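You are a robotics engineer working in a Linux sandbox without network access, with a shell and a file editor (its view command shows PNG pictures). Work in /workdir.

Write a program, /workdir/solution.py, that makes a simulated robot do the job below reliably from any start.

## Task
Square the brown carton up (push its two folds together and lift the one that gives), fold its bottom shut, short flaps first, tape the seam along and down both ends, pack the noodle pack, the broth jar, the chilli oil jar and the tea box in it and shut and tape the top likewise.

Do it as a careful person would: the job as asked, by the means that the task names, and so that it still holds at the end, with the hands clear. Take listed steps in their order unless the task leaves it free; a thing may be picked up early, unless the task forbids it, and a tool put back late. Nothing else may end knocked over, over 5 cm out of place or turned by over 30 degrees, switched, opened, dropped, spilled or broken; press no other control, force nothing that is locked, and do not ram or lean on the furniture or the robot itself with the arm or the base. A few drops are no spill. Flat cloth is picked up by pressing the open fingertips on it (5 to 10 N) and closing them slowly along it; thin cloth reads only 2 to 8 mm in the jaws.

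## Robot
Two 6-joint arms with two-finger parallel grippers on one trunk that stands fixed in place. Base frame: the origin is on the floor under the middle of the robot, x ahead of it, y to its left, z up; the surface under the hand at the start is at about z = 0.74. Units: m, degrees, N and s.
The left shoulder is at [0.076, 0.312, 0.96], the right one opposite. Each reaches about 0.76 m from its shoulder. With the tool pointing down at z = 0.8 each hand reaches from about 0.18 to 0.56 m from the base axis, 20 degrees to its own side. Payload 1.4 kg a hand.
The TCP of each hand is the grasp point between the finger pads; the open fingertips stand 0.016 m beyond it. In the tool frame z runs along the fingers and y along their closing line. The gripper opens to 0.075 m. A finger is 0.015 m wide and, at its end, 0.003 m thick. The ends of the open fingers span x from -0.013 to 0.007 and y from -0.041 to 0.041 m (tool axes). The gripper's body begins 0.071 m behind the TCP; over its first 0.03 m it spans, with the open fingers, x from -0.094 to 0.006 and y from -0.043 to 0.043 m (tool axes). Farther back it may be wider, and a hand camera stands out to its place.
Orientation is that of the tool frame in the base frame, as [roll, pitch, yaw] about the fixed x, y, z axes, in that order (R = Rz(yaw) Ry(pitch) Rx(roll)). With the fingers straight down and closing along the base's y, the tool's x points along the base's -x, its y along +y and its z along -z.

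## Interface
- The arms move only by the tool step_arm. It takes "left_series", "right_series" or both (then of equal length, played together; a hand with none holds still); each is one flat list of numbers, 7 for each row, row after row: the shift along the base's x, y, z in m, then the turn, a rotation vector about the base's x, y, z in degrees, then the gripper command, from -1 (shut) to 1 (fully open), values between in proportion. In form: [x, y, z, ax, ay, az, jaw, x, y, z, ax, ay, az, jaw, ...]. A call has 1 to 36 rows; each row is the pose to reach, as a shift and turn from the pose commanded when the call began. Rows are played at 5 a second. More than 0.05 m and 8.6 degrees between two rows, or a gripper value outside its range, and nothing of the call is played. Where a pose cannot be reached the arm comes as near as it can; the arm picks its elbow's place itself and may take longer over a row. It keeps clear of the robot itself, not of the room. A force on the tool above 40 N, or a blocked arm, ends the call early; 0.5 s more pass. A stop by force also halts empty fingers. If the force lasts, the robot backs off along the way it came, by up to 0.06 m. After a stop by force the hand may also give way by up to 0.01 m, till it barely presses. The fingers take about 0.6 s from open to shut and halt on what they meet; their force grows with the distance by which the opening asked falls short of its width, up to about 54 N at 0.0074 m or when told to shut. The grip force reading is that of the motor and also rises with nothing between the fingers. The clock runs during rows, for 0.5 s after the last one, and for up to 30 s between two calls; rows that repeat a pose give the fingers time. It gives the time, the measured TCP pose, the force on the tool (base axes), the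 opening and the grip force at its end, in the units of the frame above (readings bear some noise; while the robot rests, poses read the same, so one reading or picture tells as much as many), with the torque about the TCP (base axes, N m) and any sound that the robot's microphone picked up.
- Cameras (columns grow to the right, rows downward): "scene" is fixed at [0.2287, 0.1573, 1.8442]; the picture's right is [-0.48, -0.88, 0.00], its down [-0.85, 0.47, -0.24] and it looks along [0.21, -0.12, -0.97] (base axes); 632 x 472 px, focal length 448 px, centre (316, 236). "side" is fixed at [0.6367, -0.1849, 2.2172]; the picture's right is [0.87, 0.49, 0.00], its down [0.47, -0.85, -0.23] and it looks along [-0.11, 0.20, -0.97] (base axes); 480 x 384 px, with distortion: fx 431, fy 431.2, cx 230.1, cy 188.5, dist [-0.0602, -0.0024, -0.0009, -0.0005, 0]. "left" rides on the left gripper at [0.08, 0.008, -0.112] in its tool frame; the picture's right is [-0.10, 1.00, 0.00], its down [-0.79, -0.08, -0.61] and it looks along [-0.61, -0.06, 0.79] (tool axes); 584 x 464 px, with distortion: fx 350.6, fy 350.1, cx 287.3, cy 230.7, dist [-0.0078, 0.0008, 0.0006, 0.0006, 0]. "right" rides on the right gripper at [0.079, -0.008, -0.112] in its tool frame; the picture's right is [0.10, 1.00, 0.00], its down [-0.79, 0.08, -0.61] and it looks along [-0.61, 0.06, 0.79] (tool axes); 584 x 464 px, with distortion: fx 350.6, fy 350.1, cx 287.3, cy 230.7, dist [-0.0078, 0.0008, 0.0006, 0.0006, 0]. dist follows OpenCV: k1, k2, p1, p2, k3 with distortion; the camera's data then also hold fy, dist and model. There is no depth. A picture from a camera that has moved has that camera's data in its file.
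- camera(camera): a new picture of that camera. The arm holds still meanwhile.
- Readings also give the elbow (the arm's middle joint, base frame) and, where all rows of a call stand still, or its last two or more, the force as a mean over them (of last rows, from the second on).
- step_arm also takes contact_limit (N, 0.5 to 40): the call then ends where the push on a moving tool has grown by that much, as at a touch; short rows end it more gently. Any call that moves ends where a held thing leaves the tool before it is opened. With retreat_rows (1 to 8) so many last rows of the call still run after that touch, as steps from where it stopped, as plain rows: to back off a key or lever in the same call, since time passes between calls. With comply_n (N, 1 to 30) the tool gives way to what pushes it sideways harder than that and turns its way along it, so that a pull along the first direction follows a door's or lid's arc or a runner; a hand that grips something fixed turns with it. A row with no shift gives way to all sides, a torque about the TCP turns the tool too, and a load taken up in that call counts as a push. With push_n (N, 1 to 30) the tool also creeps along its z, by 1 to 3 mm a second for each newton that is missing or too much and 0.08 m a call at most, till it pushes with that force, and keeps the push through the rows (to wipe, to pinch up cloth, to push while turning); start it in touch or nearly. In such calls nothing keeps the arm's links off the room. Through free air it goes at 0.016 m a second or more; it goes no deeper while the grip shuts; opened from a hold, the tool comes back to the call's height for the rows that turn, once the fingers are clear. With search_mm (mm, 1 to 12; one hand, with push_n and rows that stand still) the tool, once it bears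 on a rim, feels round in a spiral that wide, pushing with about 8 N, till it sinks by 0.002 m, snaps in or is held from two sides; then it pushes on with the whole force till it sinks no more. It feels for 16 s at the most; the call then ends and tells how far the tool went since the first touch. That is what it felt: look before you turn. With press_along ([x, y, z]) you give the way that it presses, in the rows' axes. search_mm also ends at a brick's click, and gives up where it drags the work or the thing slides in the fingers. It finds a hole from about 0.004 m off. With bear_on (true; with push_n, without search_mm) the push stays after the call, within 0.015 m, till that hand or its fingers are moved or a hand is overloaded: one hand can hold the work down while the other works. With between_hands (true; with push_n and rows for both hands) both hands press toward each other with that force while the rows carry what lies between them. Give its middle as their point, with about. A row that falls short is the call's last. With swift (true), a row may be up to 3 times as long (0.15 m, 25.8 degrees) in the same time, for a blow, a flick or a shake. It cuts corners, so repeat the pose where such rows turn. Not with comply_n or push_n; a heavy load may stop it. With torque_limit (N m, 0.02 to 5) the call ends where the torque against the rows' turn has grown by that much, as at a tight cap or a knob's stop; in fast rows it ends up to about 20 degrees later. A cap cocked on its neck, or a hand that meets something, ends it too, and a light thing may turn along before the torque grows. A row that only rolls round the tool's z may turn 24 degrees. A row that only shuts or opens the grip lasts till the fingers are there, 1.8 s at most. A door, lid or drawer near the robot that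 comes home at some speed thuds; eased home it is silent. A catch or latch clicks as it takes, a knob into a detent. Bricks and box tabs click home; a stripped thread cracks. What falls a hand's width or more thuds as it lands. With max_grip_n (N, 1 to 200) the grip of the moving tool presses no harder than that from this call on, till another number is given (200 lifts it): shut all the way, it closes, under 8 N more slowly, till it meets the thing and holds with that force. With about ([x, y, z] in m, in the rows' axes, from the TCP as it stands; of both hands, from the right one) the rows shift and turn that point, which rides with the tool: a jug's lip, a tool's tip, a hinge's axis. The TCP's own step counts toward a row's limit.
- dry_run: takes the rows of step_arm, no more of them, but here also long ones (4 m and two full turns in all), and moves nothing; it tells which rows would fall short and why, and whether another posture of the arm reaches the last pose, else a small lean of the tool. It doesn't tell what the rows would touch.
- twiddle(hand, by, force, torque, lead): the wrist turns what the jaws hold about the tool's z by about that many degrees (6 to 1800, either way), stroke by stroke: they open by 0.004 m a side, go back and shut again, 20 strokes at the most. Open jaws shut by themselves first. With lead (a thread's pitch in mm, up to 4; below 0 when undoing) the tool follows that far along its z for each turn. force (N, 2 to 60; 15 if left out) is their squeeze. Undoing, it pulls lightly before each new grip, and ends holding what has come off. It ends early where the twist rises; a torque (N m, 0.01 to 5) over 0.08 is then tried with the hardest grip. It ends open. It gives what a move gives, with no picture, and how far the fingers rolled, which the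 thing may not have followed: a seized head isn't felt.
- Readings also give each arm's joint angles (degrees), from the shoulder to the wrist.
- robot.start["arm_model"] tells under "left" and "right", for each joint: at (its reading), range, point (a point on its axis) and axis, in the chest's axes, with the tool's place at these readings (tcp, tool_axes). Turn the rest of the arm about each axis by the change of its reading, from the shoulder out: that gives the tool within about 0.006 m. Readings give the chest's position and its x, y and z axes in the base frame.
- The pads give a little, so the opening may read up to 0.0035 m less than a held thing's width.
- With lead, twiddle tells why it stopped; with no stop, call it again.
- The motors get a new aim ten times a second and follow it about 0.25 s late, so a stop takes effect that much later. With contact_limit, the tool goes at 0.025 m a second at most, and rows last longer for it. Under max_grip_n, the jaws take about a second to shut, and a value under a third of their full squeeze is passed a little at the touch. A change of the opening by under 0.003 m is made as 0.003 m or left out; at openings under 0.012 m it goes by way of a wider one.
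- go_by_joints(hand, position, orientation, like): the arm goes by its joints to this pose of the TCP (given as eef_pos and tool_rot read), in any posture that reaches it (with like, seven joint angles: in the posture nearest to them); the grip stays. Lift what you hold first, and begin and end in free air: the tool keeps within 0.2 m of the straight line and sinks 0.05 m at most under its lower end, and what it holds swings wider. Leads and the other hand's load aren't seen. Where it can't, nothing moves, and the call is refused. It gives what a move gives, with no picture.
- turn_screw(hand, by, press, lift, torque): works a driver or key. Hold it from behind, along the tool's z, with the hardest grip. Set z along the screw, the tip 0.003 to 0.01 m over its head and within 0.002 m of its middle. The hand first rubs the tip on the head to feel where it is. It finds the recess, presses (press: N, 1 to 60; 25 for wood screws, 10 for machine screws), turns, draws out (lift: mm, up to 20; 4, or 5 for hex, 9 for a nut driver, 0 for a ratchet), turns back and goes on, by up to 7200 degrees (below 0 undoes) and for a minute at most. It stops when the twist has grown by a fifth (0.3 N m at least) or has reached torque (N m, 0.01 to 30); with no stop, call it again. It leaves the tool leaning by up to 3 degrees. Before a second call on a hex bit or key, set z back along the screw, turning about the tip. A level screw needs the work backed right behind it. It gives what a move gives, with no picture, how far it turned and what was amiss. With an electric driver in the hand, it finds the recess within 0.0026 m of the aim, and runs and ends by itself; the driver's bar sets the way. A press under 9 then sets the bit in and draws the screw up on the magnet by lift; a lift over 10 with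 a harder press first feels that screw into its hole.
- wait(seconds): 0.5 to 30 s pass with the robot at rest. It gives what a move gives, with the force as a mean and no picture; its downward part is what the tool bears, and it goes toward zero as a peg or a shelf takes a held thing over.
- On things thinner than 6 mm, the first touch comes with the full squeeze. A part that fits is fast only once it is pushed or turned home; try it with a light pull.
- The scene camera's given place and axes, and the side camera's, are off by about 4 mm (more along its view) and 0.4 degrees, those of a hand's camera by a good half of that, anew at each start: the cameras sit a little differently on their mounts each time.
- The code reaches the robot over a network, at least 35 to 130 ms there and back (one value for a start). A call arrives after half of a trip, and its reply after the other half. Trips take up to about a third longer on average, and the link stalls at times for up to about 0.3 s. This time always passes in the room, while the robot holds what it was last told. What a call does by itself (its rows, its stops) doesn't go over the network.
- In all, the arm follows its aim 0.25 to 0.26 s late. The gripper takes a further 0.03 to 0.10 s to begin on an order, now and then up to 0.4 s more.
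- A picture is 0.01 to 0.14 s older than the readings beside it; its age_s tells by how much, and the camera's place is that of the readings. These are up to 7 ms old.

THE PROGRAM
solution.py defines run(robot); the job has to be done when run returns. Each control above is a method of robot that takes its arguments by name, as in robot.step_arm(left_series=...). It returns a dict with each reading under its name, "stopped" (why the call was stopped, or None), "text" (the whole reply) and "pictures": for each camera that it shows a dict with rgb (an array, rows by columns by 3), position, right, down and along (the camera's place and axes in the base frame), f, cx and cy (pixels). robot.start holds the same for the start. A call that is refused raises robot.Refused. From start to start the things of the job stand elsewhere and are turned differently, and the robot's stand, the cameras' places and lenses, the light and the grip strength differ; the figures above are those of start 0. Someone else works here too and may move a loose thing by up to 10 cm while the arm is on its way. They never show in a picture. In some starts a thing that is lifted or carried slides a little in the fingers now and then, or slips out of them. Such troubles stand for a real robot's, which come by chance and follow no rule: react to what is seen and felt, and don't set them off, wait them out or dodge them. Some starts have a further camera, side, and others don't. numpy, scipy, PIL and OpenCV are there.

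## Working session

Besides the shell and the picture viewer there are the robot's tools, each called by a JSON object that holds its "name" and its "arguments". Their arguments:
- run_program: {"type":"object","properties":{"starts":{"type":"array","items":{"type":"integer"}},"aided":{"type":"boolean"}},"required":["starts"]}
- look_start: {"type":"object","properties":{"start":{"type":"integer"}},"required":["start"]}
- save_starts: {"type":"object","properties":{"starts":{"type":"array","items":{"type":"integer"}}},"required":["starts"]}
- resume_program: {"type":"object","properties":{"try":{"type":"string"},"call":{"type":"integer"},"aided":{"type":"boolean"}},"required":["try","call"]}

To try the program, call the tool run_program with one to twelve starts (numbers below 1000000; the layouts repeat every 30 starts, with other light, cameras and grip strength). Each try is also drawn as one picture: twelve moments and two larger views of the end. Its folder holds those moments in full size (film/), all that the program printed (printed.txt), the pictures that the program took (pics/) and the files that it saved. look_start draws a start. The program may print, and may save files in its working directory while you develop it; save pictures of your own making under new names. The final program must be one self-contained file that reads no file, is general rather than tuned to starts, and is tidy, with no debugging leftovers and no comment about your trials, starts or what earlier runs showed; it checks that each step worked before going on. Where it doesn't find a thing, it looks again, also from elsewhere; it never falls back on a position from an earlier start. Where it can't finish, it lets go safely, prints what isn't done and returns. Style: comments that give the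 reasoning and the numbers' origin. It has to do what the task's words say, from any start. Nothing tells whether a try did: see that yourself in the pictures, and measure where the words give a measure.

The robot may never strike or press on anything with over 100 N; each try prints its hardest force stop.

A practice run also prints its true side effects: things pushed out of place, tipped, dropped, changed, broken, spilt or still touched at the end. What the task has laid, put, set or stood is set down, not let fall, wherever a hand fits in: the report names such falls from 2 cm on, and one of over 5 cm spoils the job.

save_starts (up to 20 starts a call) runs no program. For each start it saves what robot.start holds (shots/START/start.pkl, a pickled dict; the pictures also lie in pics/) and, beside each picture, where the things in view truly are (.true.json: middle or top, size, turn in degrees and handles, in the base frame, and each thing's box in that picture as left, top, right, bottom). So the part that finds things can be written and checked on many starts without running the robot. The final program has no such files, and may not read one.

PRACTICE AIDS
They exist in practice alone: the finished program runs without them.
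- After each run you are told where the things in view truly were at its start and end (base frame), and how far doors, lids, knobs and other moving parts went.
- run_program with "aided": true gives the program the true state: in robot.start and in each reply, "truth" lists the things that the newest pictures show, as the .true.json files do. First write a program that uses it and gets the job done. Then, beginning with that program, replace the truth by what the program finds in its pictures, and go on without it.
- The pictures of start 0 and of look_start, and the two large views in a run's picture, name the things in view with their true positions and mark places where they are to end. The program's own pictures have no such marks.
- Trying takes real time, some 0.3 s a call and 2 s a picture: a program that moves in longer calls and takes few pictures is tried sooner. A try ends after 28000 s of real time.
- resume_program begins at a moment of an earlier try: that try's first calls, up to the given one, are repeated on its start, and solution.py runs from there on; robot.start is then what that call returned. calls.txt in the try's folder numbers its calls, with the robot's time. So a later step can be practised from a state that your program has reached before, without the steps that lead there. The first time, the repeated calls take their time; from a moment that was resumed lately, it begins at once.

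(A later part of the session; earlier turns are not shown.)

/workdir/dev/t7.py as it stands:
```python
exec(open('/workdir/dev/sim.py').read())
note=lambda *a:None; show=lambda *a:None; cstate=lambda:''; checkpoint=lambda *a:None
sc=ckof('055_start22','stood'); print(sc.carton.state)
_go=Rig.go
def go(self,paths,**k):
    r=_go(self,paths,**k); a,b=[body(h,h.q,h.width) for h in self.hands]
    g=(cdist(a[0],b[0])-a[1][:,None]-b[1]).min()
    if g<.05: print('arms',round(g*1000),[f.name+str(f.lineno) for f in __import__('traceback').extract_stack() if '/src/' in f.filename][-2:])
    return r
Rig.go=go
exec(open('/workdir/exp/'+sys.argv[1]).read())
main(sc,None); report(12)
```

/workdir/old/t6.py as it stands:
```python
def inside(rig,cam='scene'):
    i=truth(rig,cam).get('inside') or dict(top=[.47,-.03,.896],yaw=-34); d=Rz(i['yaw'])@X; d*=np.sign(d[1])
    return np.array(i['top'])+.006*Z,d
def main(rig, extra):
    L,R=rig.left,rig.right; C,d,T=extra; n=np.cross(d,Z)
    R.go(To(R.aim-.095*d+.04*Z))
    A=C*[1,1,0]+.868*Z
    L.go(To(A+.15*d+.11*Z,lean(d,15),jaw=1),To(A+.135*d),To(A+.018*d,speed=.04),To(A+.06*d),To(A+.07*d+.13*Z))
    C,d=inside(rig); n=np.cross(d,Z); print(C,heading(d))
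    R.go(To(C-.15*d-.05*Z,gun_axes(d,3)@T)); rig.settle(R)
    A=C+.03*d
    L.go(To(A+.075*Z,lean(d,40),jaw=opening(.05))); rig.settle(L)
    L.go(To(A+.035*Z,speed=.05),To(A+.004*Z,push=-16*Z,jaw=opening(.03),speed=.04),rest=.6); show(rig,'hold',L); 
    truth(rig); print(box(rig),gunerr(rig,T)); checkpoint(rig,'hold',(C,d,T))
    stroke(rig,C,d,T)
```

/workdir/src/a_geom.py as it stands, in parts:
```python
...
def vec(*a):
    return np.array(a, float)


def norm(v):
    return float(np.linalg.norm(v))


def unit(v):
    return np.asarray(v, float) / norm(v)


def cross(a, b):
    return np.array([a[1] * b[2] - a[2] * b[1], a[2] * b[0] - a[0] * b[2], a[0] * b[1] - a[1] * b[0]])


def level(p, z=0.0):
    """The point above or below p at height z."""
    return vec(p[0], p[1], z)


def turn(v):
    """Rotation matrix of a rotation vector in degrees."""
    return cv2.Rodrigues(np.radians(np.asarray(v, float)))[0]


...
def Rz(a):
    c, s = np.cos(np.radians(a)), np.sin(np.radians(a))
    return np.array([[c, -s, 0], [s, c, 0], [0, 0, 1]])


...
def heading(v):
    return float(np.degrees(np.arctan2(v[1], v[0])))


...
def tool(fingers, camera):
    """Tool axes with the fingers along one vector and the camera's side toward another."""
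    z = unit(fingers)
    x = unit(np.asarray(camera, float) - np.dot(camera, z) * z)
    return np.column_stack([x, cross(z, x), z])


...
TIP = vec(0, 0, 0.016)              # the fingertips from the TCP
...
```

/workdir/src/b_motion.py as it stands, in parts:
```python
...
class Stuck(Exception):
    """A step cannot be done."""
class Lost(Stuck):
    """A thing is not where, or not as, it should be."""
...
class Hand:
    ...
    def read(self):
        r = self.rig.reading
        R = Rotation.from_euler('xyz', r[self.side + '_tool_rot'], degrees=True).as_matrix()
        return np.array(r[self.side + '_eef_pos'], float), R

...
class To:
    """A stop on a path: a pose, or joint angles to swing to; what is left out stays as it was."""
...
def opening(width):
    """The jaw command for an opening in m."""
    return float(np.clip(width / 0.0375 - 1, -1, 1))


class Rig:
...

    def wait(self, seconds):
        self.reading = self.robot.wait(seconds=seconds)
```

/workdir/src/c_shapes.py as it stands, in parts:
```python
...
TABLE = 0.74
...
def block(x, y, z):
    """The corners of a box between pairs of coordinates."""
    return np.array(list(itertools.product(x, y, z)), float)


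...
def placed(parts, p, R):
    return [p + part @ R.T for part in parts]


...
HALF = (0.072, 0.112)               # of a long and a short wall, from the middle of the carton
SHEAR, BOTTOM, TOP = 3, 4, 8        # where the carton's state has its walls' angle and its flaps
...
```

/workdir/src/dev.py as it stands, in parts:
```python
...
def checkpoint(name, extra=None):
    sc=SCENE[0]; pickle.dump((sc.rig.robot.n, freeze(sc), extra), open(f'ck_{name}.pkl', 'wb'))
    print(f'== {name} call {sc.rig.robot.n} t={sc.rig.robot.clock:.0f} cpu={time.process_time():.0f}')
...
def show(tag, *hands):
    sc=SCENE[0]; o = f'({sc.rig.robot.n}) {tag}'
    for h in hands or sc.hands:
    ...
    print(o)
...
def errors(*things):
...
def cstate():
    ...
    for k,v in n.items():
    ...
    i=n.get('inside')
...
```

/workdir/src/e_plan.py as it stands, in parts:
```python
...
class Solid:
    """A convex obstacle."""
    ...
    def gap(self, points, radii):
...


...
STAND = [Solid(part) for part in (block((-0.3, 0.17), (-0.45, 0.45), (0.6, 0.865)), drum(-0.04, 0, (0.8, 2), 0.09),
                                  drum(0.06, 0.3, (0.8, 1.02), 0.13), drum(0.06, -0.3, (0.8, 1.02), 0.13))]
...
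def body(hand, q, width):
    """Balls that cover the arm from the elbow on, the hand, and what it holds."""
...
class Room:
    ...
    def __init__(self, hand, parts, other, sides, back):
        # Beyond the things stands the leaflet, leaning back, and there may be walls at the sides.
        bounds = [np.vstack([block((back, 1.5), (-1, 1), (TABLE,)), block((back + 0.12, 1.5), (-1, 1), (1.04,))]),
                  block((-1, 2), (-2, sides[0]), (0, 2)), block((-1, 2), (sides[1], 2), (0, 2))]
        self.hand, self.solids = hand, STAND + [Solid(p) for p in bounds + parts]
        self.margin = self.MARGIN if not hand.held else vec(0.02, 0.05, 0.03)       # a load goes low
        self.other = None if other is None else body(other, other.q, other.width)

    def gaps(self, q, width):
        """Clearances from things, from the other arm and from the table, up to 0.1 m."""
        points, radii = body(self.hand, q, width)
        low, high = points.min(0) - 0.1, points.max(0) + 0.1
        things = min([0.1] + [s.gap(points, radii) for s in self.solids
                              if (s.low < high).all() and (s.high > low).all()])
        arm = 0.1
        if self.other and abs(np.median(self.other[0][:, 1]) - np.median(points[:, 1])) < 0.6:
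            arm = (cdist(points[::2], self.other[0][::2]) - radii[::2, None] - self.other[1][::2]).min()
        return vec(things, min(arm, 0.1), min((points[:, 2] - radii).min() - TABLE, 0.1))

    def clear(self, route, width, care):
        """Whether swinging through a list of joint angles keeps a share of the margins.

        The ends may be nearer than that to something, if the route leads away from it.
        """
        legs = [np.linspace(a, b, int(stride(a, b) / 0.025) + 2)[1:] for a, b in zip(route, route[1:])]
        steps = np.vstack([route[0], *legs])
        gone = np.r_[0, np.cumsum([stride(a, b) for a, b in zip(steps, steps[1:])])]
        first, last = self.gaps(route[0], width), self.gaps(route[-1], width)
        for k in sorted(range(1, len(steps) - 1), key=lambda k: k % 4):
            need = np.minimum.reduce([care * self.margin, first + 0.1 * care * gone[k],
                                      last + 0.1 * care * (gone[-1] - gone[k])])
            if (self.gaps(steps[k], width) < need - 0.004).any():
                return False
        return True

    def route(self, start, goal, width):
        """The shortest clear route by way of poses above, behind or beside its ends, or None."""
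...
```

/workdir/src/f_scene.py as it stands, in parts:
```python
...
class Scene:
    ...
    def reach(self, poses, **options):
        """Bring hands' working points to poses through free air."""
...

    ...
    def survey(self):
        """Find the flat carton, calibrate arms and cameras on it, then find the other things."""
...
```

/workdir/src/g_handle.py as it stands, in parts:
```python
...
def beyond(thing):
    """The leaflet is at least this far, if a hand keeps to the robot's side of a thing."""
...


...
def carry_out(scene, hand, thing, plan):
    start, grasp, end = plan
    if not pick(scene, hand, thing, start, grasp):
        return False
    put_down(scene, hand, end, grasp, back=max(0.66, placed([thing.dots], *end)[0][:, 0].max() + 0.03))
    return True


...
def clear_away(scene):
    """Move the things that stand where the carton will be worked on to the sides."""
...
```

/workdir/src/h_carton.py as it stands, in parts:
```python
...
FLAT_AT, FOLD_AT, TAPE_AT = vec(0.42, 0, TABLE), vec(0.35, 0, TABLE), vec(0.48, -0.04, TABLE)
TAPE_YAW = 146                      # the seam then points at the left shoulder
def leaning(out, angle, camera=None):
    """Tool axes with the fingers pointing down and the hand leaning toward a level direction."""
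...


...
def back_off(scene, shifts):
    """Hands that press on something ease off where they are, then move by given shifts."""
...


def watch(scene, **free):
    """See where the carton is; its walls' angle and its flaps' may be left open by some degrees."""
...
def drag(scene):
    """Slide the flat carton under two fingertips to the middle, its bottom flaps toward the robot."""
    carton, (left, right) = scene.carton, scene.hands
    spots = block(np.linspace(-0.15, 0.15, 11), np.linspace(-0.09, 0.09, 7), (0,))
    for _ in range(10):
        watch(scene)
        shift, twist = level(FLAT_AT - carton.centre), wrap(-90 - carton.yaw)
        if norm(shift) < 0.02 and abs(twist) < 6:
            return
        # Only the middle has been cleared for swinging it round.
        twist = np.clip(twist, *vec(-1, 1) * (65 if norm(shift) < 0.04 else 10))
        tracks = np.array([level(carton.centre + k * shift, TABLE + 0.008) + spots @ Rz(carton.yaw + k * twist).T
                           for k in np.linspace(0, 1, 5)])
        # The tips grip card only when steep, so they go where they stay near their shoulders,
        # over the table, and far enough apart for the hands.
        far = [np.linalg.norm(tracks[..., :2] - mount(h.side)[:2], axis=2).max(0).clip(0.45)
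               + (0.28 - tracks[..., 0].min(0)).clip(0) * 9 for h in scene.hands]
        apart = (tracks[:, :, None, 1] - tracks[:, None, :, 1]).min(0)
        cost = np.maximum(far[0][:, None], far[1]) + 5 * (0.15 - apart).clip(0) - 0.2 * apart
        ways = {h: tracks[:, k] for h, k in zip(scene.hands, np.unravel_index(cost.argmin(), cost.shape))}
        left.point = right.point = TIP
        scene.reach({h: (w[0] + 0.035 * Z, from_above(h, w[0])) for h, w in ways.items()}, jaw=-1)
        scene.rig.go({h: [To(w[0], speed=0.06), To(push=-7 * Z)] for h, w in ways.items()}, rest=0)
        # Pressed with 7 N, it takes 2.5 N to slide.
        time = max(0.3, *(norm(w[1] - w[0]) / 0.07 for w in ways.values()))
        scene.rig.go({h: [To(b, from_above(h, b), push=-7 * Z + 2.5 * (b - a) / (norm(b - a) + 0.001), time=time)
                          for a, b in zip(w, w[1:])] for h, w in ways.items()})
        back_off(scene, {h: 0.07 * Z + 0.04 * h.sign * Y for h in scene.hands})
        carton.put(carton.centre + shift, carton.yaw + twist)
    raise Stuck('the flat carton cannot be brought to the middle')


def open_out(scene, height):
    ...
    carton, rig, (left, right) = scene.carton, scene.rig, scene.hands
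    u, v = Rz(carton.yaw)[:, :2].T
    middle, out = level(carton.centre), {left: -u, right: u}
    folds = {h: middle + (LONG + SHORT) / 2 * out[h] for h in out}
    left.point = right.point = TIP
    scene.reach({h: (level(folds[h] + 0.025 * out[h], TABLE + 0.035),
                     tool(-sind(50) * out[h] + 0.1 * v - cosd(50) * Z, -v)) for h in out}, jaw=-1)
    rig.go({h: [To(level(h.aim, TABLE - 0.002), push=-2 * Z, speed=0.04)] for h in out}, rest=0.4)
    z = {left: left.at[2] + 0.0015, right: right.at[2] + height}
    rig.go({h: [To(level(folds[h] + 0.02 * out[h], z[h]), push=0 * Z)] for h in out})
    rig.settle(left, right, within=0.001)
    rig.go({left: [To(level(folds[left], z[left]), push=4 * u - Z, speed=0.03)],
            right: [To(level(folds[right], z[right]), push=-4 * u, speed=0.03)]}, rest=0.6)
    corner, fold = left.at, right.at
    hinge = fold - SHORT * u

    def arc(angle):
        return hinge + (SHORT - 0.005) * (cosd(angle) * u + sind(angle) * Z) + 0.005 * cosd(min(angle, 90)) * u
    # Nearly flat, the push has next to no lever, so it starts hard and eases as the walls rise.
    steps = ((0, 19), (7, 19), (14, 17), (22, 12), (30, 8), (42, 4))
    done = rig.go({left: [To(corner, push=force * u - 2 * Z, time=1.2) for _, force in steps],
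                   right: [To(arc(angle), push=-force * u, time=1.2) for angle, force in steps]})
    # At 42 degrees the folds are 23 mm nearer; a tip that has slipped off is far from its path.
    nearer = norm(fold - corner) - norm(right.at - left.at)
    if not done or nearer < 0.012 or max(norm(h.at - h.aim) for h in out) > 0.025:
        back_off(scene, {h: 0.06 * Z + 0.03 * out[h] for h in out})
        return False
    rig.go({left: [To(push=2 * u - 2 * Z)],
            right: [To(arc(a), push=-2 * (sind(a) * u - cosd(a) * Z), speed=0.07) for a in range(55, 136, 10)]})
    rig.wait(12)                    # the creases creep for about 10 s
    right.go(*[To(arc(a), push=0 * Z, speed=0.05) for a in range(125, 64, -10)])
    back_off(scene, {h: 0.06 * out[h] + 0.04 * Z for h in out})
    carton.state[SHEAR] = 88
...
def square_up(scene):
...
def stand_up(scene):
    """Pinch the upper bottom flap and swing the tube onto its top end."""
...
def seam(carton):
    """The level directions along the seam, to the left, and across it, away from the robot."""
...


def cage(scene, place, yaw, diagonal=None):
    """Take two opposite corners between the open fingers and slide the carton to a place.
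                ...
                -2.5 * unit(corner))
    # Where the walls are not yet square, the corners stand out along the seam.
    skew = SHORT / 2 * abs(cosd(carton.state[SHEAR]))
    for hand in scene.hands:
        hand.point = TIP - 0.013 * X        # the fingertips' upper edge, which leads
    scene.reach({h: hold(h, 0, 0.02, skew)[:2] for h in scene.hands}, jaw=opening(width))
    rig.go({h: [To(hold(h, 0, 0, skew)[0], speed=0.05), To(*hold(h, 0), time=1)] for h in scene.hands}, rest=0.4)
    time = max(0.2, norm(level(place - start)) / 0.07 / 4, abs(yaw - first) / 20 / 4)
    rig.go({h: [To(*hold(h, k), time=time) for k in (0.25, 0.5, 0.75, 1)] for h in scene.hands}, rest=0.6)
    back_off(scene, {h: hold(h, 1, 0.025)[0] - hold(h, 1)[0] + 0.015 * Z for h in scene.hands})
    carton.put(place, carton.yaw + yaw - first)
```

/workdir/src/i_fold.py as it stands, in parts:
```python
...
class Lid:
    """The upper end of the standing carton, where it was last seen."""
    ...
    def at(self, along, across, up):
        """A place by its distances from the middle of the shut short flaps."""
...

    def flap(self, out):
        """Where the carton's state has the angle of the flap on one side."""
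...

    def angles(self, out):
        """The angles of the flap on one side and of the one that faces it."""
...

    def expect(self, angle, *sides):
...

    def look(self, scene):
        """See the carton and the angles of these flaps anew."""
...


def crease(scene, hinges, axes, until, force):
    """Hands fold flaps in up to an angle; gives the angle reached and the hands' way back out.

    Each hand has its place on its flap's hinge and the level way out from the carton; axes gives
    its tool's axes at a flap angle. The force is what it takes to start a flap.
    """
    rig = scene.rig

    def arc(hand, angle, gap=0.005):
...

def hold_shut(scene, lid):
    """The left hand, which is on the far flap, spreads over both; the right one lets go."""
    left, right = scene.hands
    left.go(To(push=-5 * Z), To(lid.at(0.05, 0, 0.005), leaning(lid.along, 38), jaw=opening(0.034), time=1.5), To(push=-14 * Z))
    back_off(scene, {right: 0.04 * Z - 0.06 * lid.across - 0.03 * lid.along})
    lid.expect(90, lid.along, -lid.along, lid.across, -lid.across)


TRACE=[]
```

View /workdir/runs/061_start5/film.png

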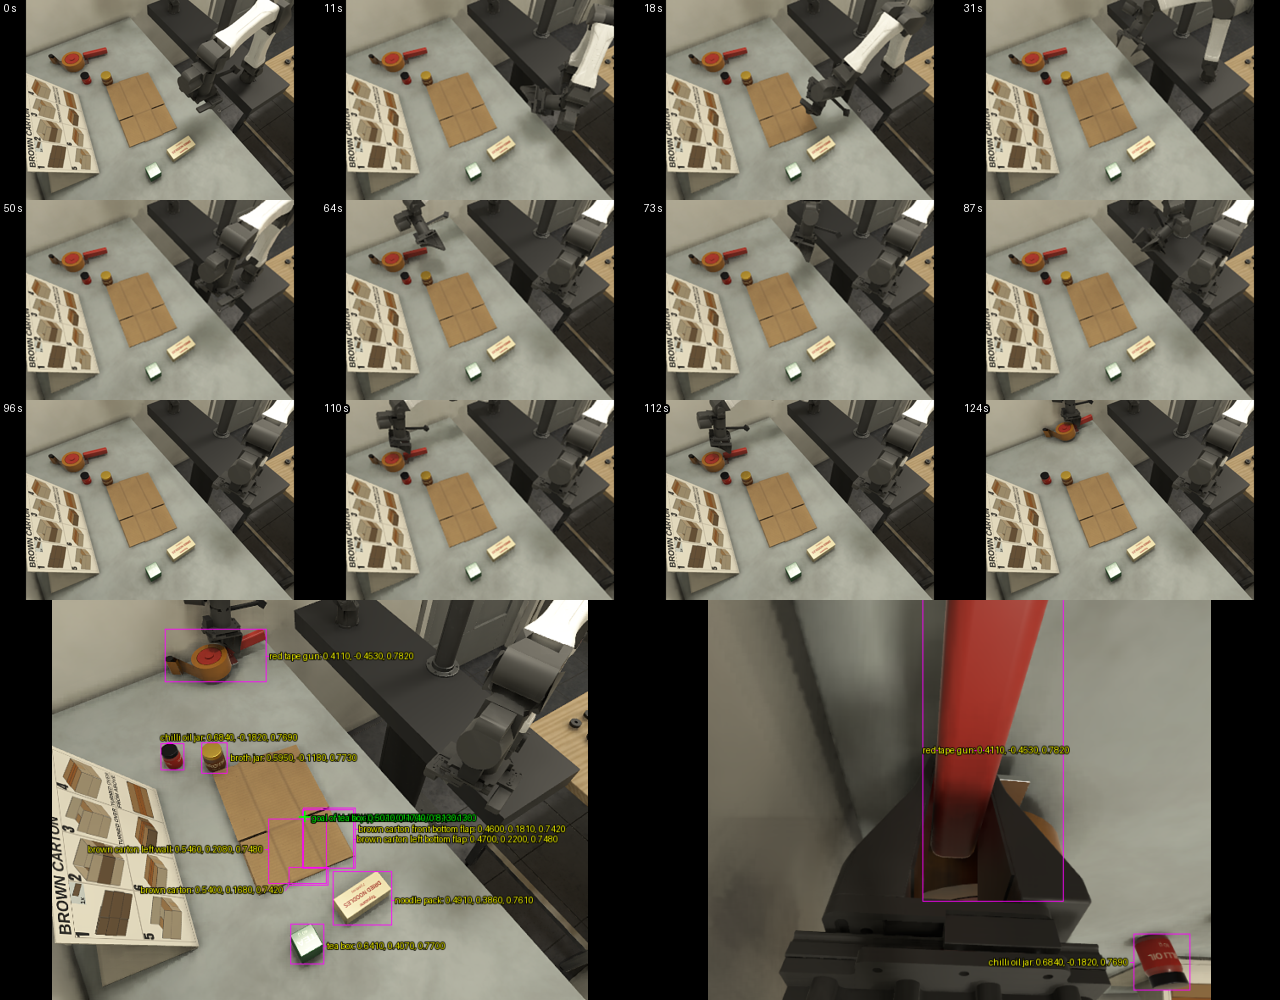

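```bash
cd /workdir && python3 - <<'E'
def sub(f,a,b,n=1):
    s=open(f).read(); assert s.count(a)>=1,(f,a); open(f,'w').write(s.replace(a,b))
f='src/e_plan.py'
sub(f,"""block((-1, 2), (-2, sides[0]), (0, 2)), block((-1, 2), (sides[1], 2), (0, 2))]
        self.hand, self.solids = hand, STAND + [Solid(p) for p in bounds + parts]
        self.margin = self.MARGIN if not hand.held else vec(0.02, 0.05, 0.03)       # a load goes low
""","""block((-1, 2), (-2, sides[0] + 0.015), (0, 2)), block((-1, 2), (sides[1] - 0.015, 2), (0, 2))]
        self.hand, self.solids = hand, STAND + [Solid(p) for p in bounds + parts]
        self.margin = np.r_[np.full(len(self.solids), self.MARGIN[0]), self.MARGIN[1],
                            0.03 if hand.held else self.MARGIN[2]]                  # a load goes low
""")
sub(f,'''    def gaps(self, q, width):
        """Clearances from things, from the other arm and from the table, up to 0.1 m."""
        points, radii = body(self.hand, q, width)
        low, high = points.min(0) - 0.1, points.max(0) + 0.1
        things = min([0.1] + [s.gap(points, radii) for s in self.solids
                              if (s.low < high).all() and (s.high > low).all()])
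''','''    def all_gaps(self, q, width):
        """Clearances from each solid, from the other arm and from the table, up to 0.1 m."""
        points, radii = body(self.hand, q, width)
        low, high = points.min(0) - 0.1, points.max(0) + 0.1
        things = [s.gap(points, radii) if (s.low < high).all() and (s.high > low).all() else 0.1 for s in self.solids]
''')
sub(f,'''        return vec(things, min(arm, 0.1), min((points[:, 2] - radii).min() - TABLE, 0.1))
''','''        return np.minimum(np.r_[things, arm, (points[:, 2] - radii).min() - TABLE], 0.1)

    def gaps(self, q, width):
        """Clearances from the nearest solid, from the other arm and from the table."""
        gaps = self.all_gaps(q, width)
        return np.r_[gaps[:-2].min(), gaps[-2:]]
''')
sub(f,"first, last = self.gaps(route[0], width), self.gaps(route[-1], width)","first, last = self.all_gaps(route[0], width), self.all_gaps(route[-1], width)")
sub(f,"if (self.gaps(steps[k], width) < need - 0.004).any():","if (self.all_gaps(steps[k], width) < need - 0.004).any():")
f='src/g_handle.py'
sub(f,"""    start, grasp, end = plan
    if not pick""","""    start, grasp, end = plan
    back = beyond(thing)
    if not pick""")
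sub(f,"back=max(0.66, placed(","back=max(back, placed(")
f='src/b_motion.py'
sub(f,'''    def wait(self, seconds):''','''    def insist(self):
        """Both hands slide something: they push on sideways until their points are in place."""
        for _ in range(3):
            misses = np.array([level(h.aim - h.at) for h in self.hands])
            # How far apart they are is up to the thing.
            between = unit(level(self.left.at - self.right.at))
            misses -= np.outer((0.5, -0.5), (misses[0] - misses[1]) @ between * between)
            if np.linalg.norm(misses, axis=1).max() < 0.005:
                return
            # Sideways the arms give by 7 mm a newton.
            self.go({h: [To(push=h.push + miss / 0.007, time=0.4)] for h, miss in zip(self.hands, misses)}, rest=0.4)

    def wait(self, seconds):''')
f='src/h_carton.py'
sub(f,"if norm(shift) < 0.02 and abs(twist) < 6:","if norm(shift) < 0.028 and abs(twist) < 8:")
sub(f,"""                          for a, b in zip(w, w[1:])] for h, w in ways.items()})
""","""                          for a, b in zip(w, w[1:])] for h, w in ways.items()})
        scene.rig.insist()
""")
sub(f,"(0.15 - apart).clip(0)","(0.17 - apart).clip(0)")
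sub(f,"max(norm(h.at - h.aim) for h in out) > 0.025:","max(norm(cross(h.at - h.aim, v)) for h in out) > 0.025:")
sub(f,"""    right.at[2] + height}""","""    right.at[2] + height}""") if 0 else 0
sub(f,"""    z = {left: left.at[2] + 0.0015,""","""    if max(abs(h.at[2] - TABLE) for h in out) > 0.018:
        back_off(scene, {h: 0.06 * Z for h in out})
        raise Lost('something is in the way beside the flat carton')
    z = {left: left.at[2] + 0.0015,""")
sub(f,"""for k in (0.25, 0.5, 0.75, 1)] for h in scene.hands}, rest=0.6)
""","""for k in (0.25, 0.5, 0.75, 1)] for h in scene.hands}, rest=0.4)
    rig.insist()
""")
f='src/i_fold.py'
s=open(f).read()
a=s.index('def crease'); b=s.index('def hold_shut')
s=s[:a]+'''def crease(scene, hinges, grip, until, push):
    """Hands fold flaps in up to an angle; gives the angle reached and the hands' way back out.

    Each hand has its place on its flap's hinge, the level way out from the carton, and the push
    that starts its flap. Grip gives its shift along the hinge and its tool's axes at a flap angle.
    """
    rig = scene.rig

    def arc(hand, angle, gap=0.005):
        # The tips run 56 mm from the hinges, on the flaps' outer faces.
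        (hinge, out), (shift, axes) = hinges[hand], grip(hand, angle)
        return hinge + shift + turn(angle * cross(out, Z)) @ (0.056 * Z + gap * out), axes

    def square_on(hand, angle):
        return turn(angle * cross(hinges[hand][1], Z)) @ -hinges[hand][1]
    for hand in hinges:
        hand.point = TIP
    scene.reach({h: arc(h, 0, 0.035) for h in hinges})
    rig.go({h: [To(*arc(h, 0, 0.01), speed=0.06)] for h in hinges})
    now = 0
    for _ in range(int(until / 14) + 4):
        # Each step starts from the force that the last one took, so the soft arms do not lag.
        goal = min(now + 14, until)
        if not rig.go({h: [To(*arc(h, goal), push=push[h], speed=0.04)] for h in hinges}):
            break
        inward, up = np.mean([((hinge - h.at) @ out, h.at[2] - hinge[2]) for h, (hinge, out) in hinges.items()], 0)
        radius = np.hypot(inward, up)
        now = np.degrees(np.arctan2(inward, up) + np.arctan(0.005 / radius))
        TRACE.append(f'{now:.0f}:'+'/'.join(f'{norm(h.force):.0f}' for h in hinges))
        for h, (_, out) in hinges.items():
            f = turn(10 * cross(out, Z)) @ h.force
            push[h] = f * min(1, 12 / norm(f))
        if now > until - 6 or radius < 0.035:
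            # A little more force takes both to their ends, however the carton has slid between them.
            rig.go({h: [To(*arc(h, until), push=h.force + 3 * square_on(h, until), time=0.8)] for h in hinges})
            break
    note(*TRACE); TRACE.clear()
    back = np.linspace(now - 12, 0.4 * now, 4)
    return now, {h: [To(*arc(h, a), push=0 * Z, speed=0.05) for a in back]
                 + [To(arc(h, back[-1])[0] + 0.03 * Z + 0.07 * out)] for h, (_, out) in hinges.items()}


def fold_shorts(scene):
    """Both hands fold the short flaps together, so that their pushes balance.

    A flap stays at 0.6 of the angle at which it was held for 10 s. At the bottom they go to their
    creases' end, to stay shut; at the top the goods are in the way.
    """
    carton = scene.carton
    until = 152 if carton.posture == 'bottom up' else 100
    for _ in range(3):
        for tolerance in (3, 8, 10):
            askew = carton.state[SHEAR] - 90
            if abs(askew) < tolerance and norm(level(carton.centre - FOLD_AT)) < 0.03 and abs(heading(seam(carton)[0]) - 90) < 12:
                break
            cage(scene, FOLD_AT, 90, 1 if askew > 0 else -1)
            carton.state[SHEAR] = 90
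            watch(scene, shear=10)
        lid = Lid(carton)
        # The open tube falls flat again at the least push. So the hands start nearly level, where
        # their tips have friction, and push along the diagonal that squares it.
        aside = 0.025 * (carton.posture == 'bottom up' and carton.state[SHEAR] < 92)
        hinges = {h: (lid.at(h.sign * HALF[1], -h.sign * aside, 0), h.sign * lid.along) for h in scene.hands}

        def grip(hand, angle):
            return 0, leaning(hand.sign * lid.along, np.interp(angle, (0, 55, 100, 150), (70, 42, 36, 19)))
        scene.rig.go({h: [To(jaw=opening(0.04))] for h in scene.hands}, rest=0)
        angle, way_out = crease(scene, hinges, grip, until,
                                {h: 3 * unit(lid.middle - hinge) - 0.5 * Z for h, (hinge, _) in hinges.items()})
        scene.rig.wait(10)
        note(cstate())
        scene.rig.go(way_out)
        carton.state[SHEAR] = 90    # the flaps between the walls keep them square from now on
        lid.expect(0.6 * angle, lid.along, -lid.along)
        if min(lid.look(scene).angles(lid.along)) > 40 and angle > until - 12:
            return
    raise Stuck('the short flaps do not stay folded')


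def fold_both(scene, lid):
    """Both hands fold the long flaps over short ones that stay down; False if they jam."""
    left, right = scene.hands

    def grip(hand, angle):
        # They push in one line, lest the carton turn, and make room for each other only at the end.
        shift = np.interp(angle, (50, 90), (0, 0.035)) * hand.sign * lid.along
        if hand is right:
            return shift, leaning(Rz(angle / 8) @ -lid.across, 55 - angle / 4.5, Rz(-angle / 5) @ -lid.across)
        return shift, tool(-Z - np.tan(np.radians(35 - angle / 9)) * lid.across - 0.8 * lid.along, lid.along)
    scene.rig.go({left: [To(jaw=-1)], right: [To(jaw=opening(0.04))]}, rest=0)
    angle, way_out = crease(scene, {h: (lid.at(0.005, h.sign * HALF[0], 0.004), h.sign * lid.across) for h in scene.hands},
                            grip, 90, {h: -6 * h.sign * lid.across - Z for h in scene.hands})
    if angle < 75:
        scene.rig.go(way_out)
    return angle >= 75


'''+s[b:]
open(f,'w').write(s)
E
cat > exp/s5.py <<'E'
def main(sc, extra):
    if not sc.known:
        sc.survey(); clear_away(sc); checkpoint('clear'); note(errors())
    if sc.carton.state[SHEAR]<20: square_up(sc); checkpoint('square')
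    if sc.carton.posture=='lying': stand_up(sc); checkpoint('stood')
    fold_shorts(sc); cage(sc,TAPE_AT,TAPE_YAW+2); lid=Lid(sc.carton).look(sc); checkpoint('shorts')
    if fold_both(sc,lid):
        note(cstate()); hold_shut(sc,lid); show('hold'); print(cstate()); checkpoint('hold')
E
OMP_NUM_THREADS=1 python3 dev/t7.py s5.py 2>&1 | tail -20; ls dev/*.py | tr '\n' ' '; cat dev/t6.py | head -30
```

```text
[362.196  21.831 -90.539  72.83   -0.803  -0.151   1.518   1.106   0.      0.      0.      0.   ]
arms 44 ['fold_shorts101', 'crease57']
arms 32 ['fold_shorts101', 'crease57']
arms 25 ['fold_shorts101', 'crease57']
arms 25 ['fold_shorts101', 'crease57']
arms 31 ['fold_shorts101', 'crease57']
arms 31 ['fold_shorts101', 'crease68']
arms 42 ['fold_both124', 'crease57']
arms 21 ['fold_both124', 'crease57']
arms 23 ['fold_both124', 'crease57']
arms 31 ['fold_both124', 'crease57']
arms 31 ['fold_both124', 'crease68']
arms 19 ['hold_shut134', 'go171']

t 79 {('travel', 61, 'l'): 8, ('travel', 61, 'r'): 9, ('cage', 188, 'l'): 10, ('cage', 188, 'r'): 12, ('back_off', 21, 'r'): 9, ('fold_shorts', 100, 'r'): 9}
dev/blk.py dev/blk2.py dev/blk3.py dev/col.py dev/fitload.py dev/g.py dev/gunview.py dev/idf.py dev/idk.py dev/kin.py dev/lag.py dev/lay.py dev/lg.py dev/lib.py dev/m.py dev/mont.py dev/pk.py dev/rch.py dev/reach_clasp.py dev/reach_clasp2.py dev/reach_roll.py dev/reach_tape.py dev/reach_tape2.py dev/reach_tape3.py dev/reach_tape4.py dev/sim.py dev/strad.py dev/strad2.py dev/strad3.py dev/stub.py dev/sum.py dev/t1.py dev/t10.py dev/t2.py dev/t3.py dev/t4.py dev/t5.py dev/t6.py dev/t7.py dev/t8.py dev/t9.py dev/th.py dev/ws.py dev/z.py exec(open('/workdir/dev/lib.py').read())
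# offline planning over the layouts
def setup(s):
    d,T=shot(s); sc=Scene(Fake(d)); V=[View(c,sc.hands).develop(d['pictures'][c.name]['rgb']) for c in sc.cameras.values()]
    i=T['brown carton inside']; u=Rz(i['yaw'])@X; sc.note(sc.carton,np.r_[1000*(np.array(i['top'])+.039*cross(Z,u)+.07*u)[:2],i['yaw'],sc.carton.state[3:]])
    for t in [sc.gun]+sc.goods:
        tr=T.get(t.name,T.get('red tape gun') if t is sc.gun else None)
        if tr: sc.note(t,np.r_[1000*np.array(tr['centre'][:2]),tr['yaw']])
        else:
            f=sc.discover(t,V)
            if f: sc.note(t,f.state)
            else: print('no',t.name); t.state=vec(600,-450,0); sc.note(t,t.state) if t is sc.gun else 0
    for h in sc.hands: h.q=resting(h)
    return sc
if __name__=='__main__':
  for s in map(int,sys.argv[1:]):
    t0=time.time(); sc=setup(s); area=work_area(sc); o=f'{s:2d} sides {np.round(sc.sides,2)} gun {np.round(sc.gun.state)}'
    way=lambda t:any(a.gap(placed([t.dots],*t.pose())[0],0)<-.008 for a in area)
    for _ in range(6):
        things=[t for t in [sc.gun]+sorted(sc.goods,key=lambda t:t.centre[0]) if t in sc.known and way(t)]
        if not things: break
        for t in things:
            p=plan_aside(sc,t,area)
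            if p: break
        else: o+=' STUCK '+str([(t.name,np.round(t.state)) for t in things]); break
        tilt=np.degrees(np.arccos(-p[1].pose[1][2,2])); t.put(p[2][0],heading(p[2][1][:,0])); o+=f' |{t.name[:2]} t{tilt:.0f} {t.state[0]:.0f},{t.state[1]:.0f}'+(f',{t.yaw:.0f}' if t is sc.gun else '')
    c=sc.carton; c.posture='upright'; c.state=np.r_[340,0,-90,90,90,90,90,90,0,0,0,0]
    for t in sc.goods:
        if t not in sc.known: continue
        h=hand_for(sc,t)
```

```bash
cd /workdir && ./mk s5.py && (OMP_NUM_THREADS=1 python3 dev/t6.py $(seq 0 29) > /tmp/t6.txt 2>&1 &)
```

```text
(no output)
```

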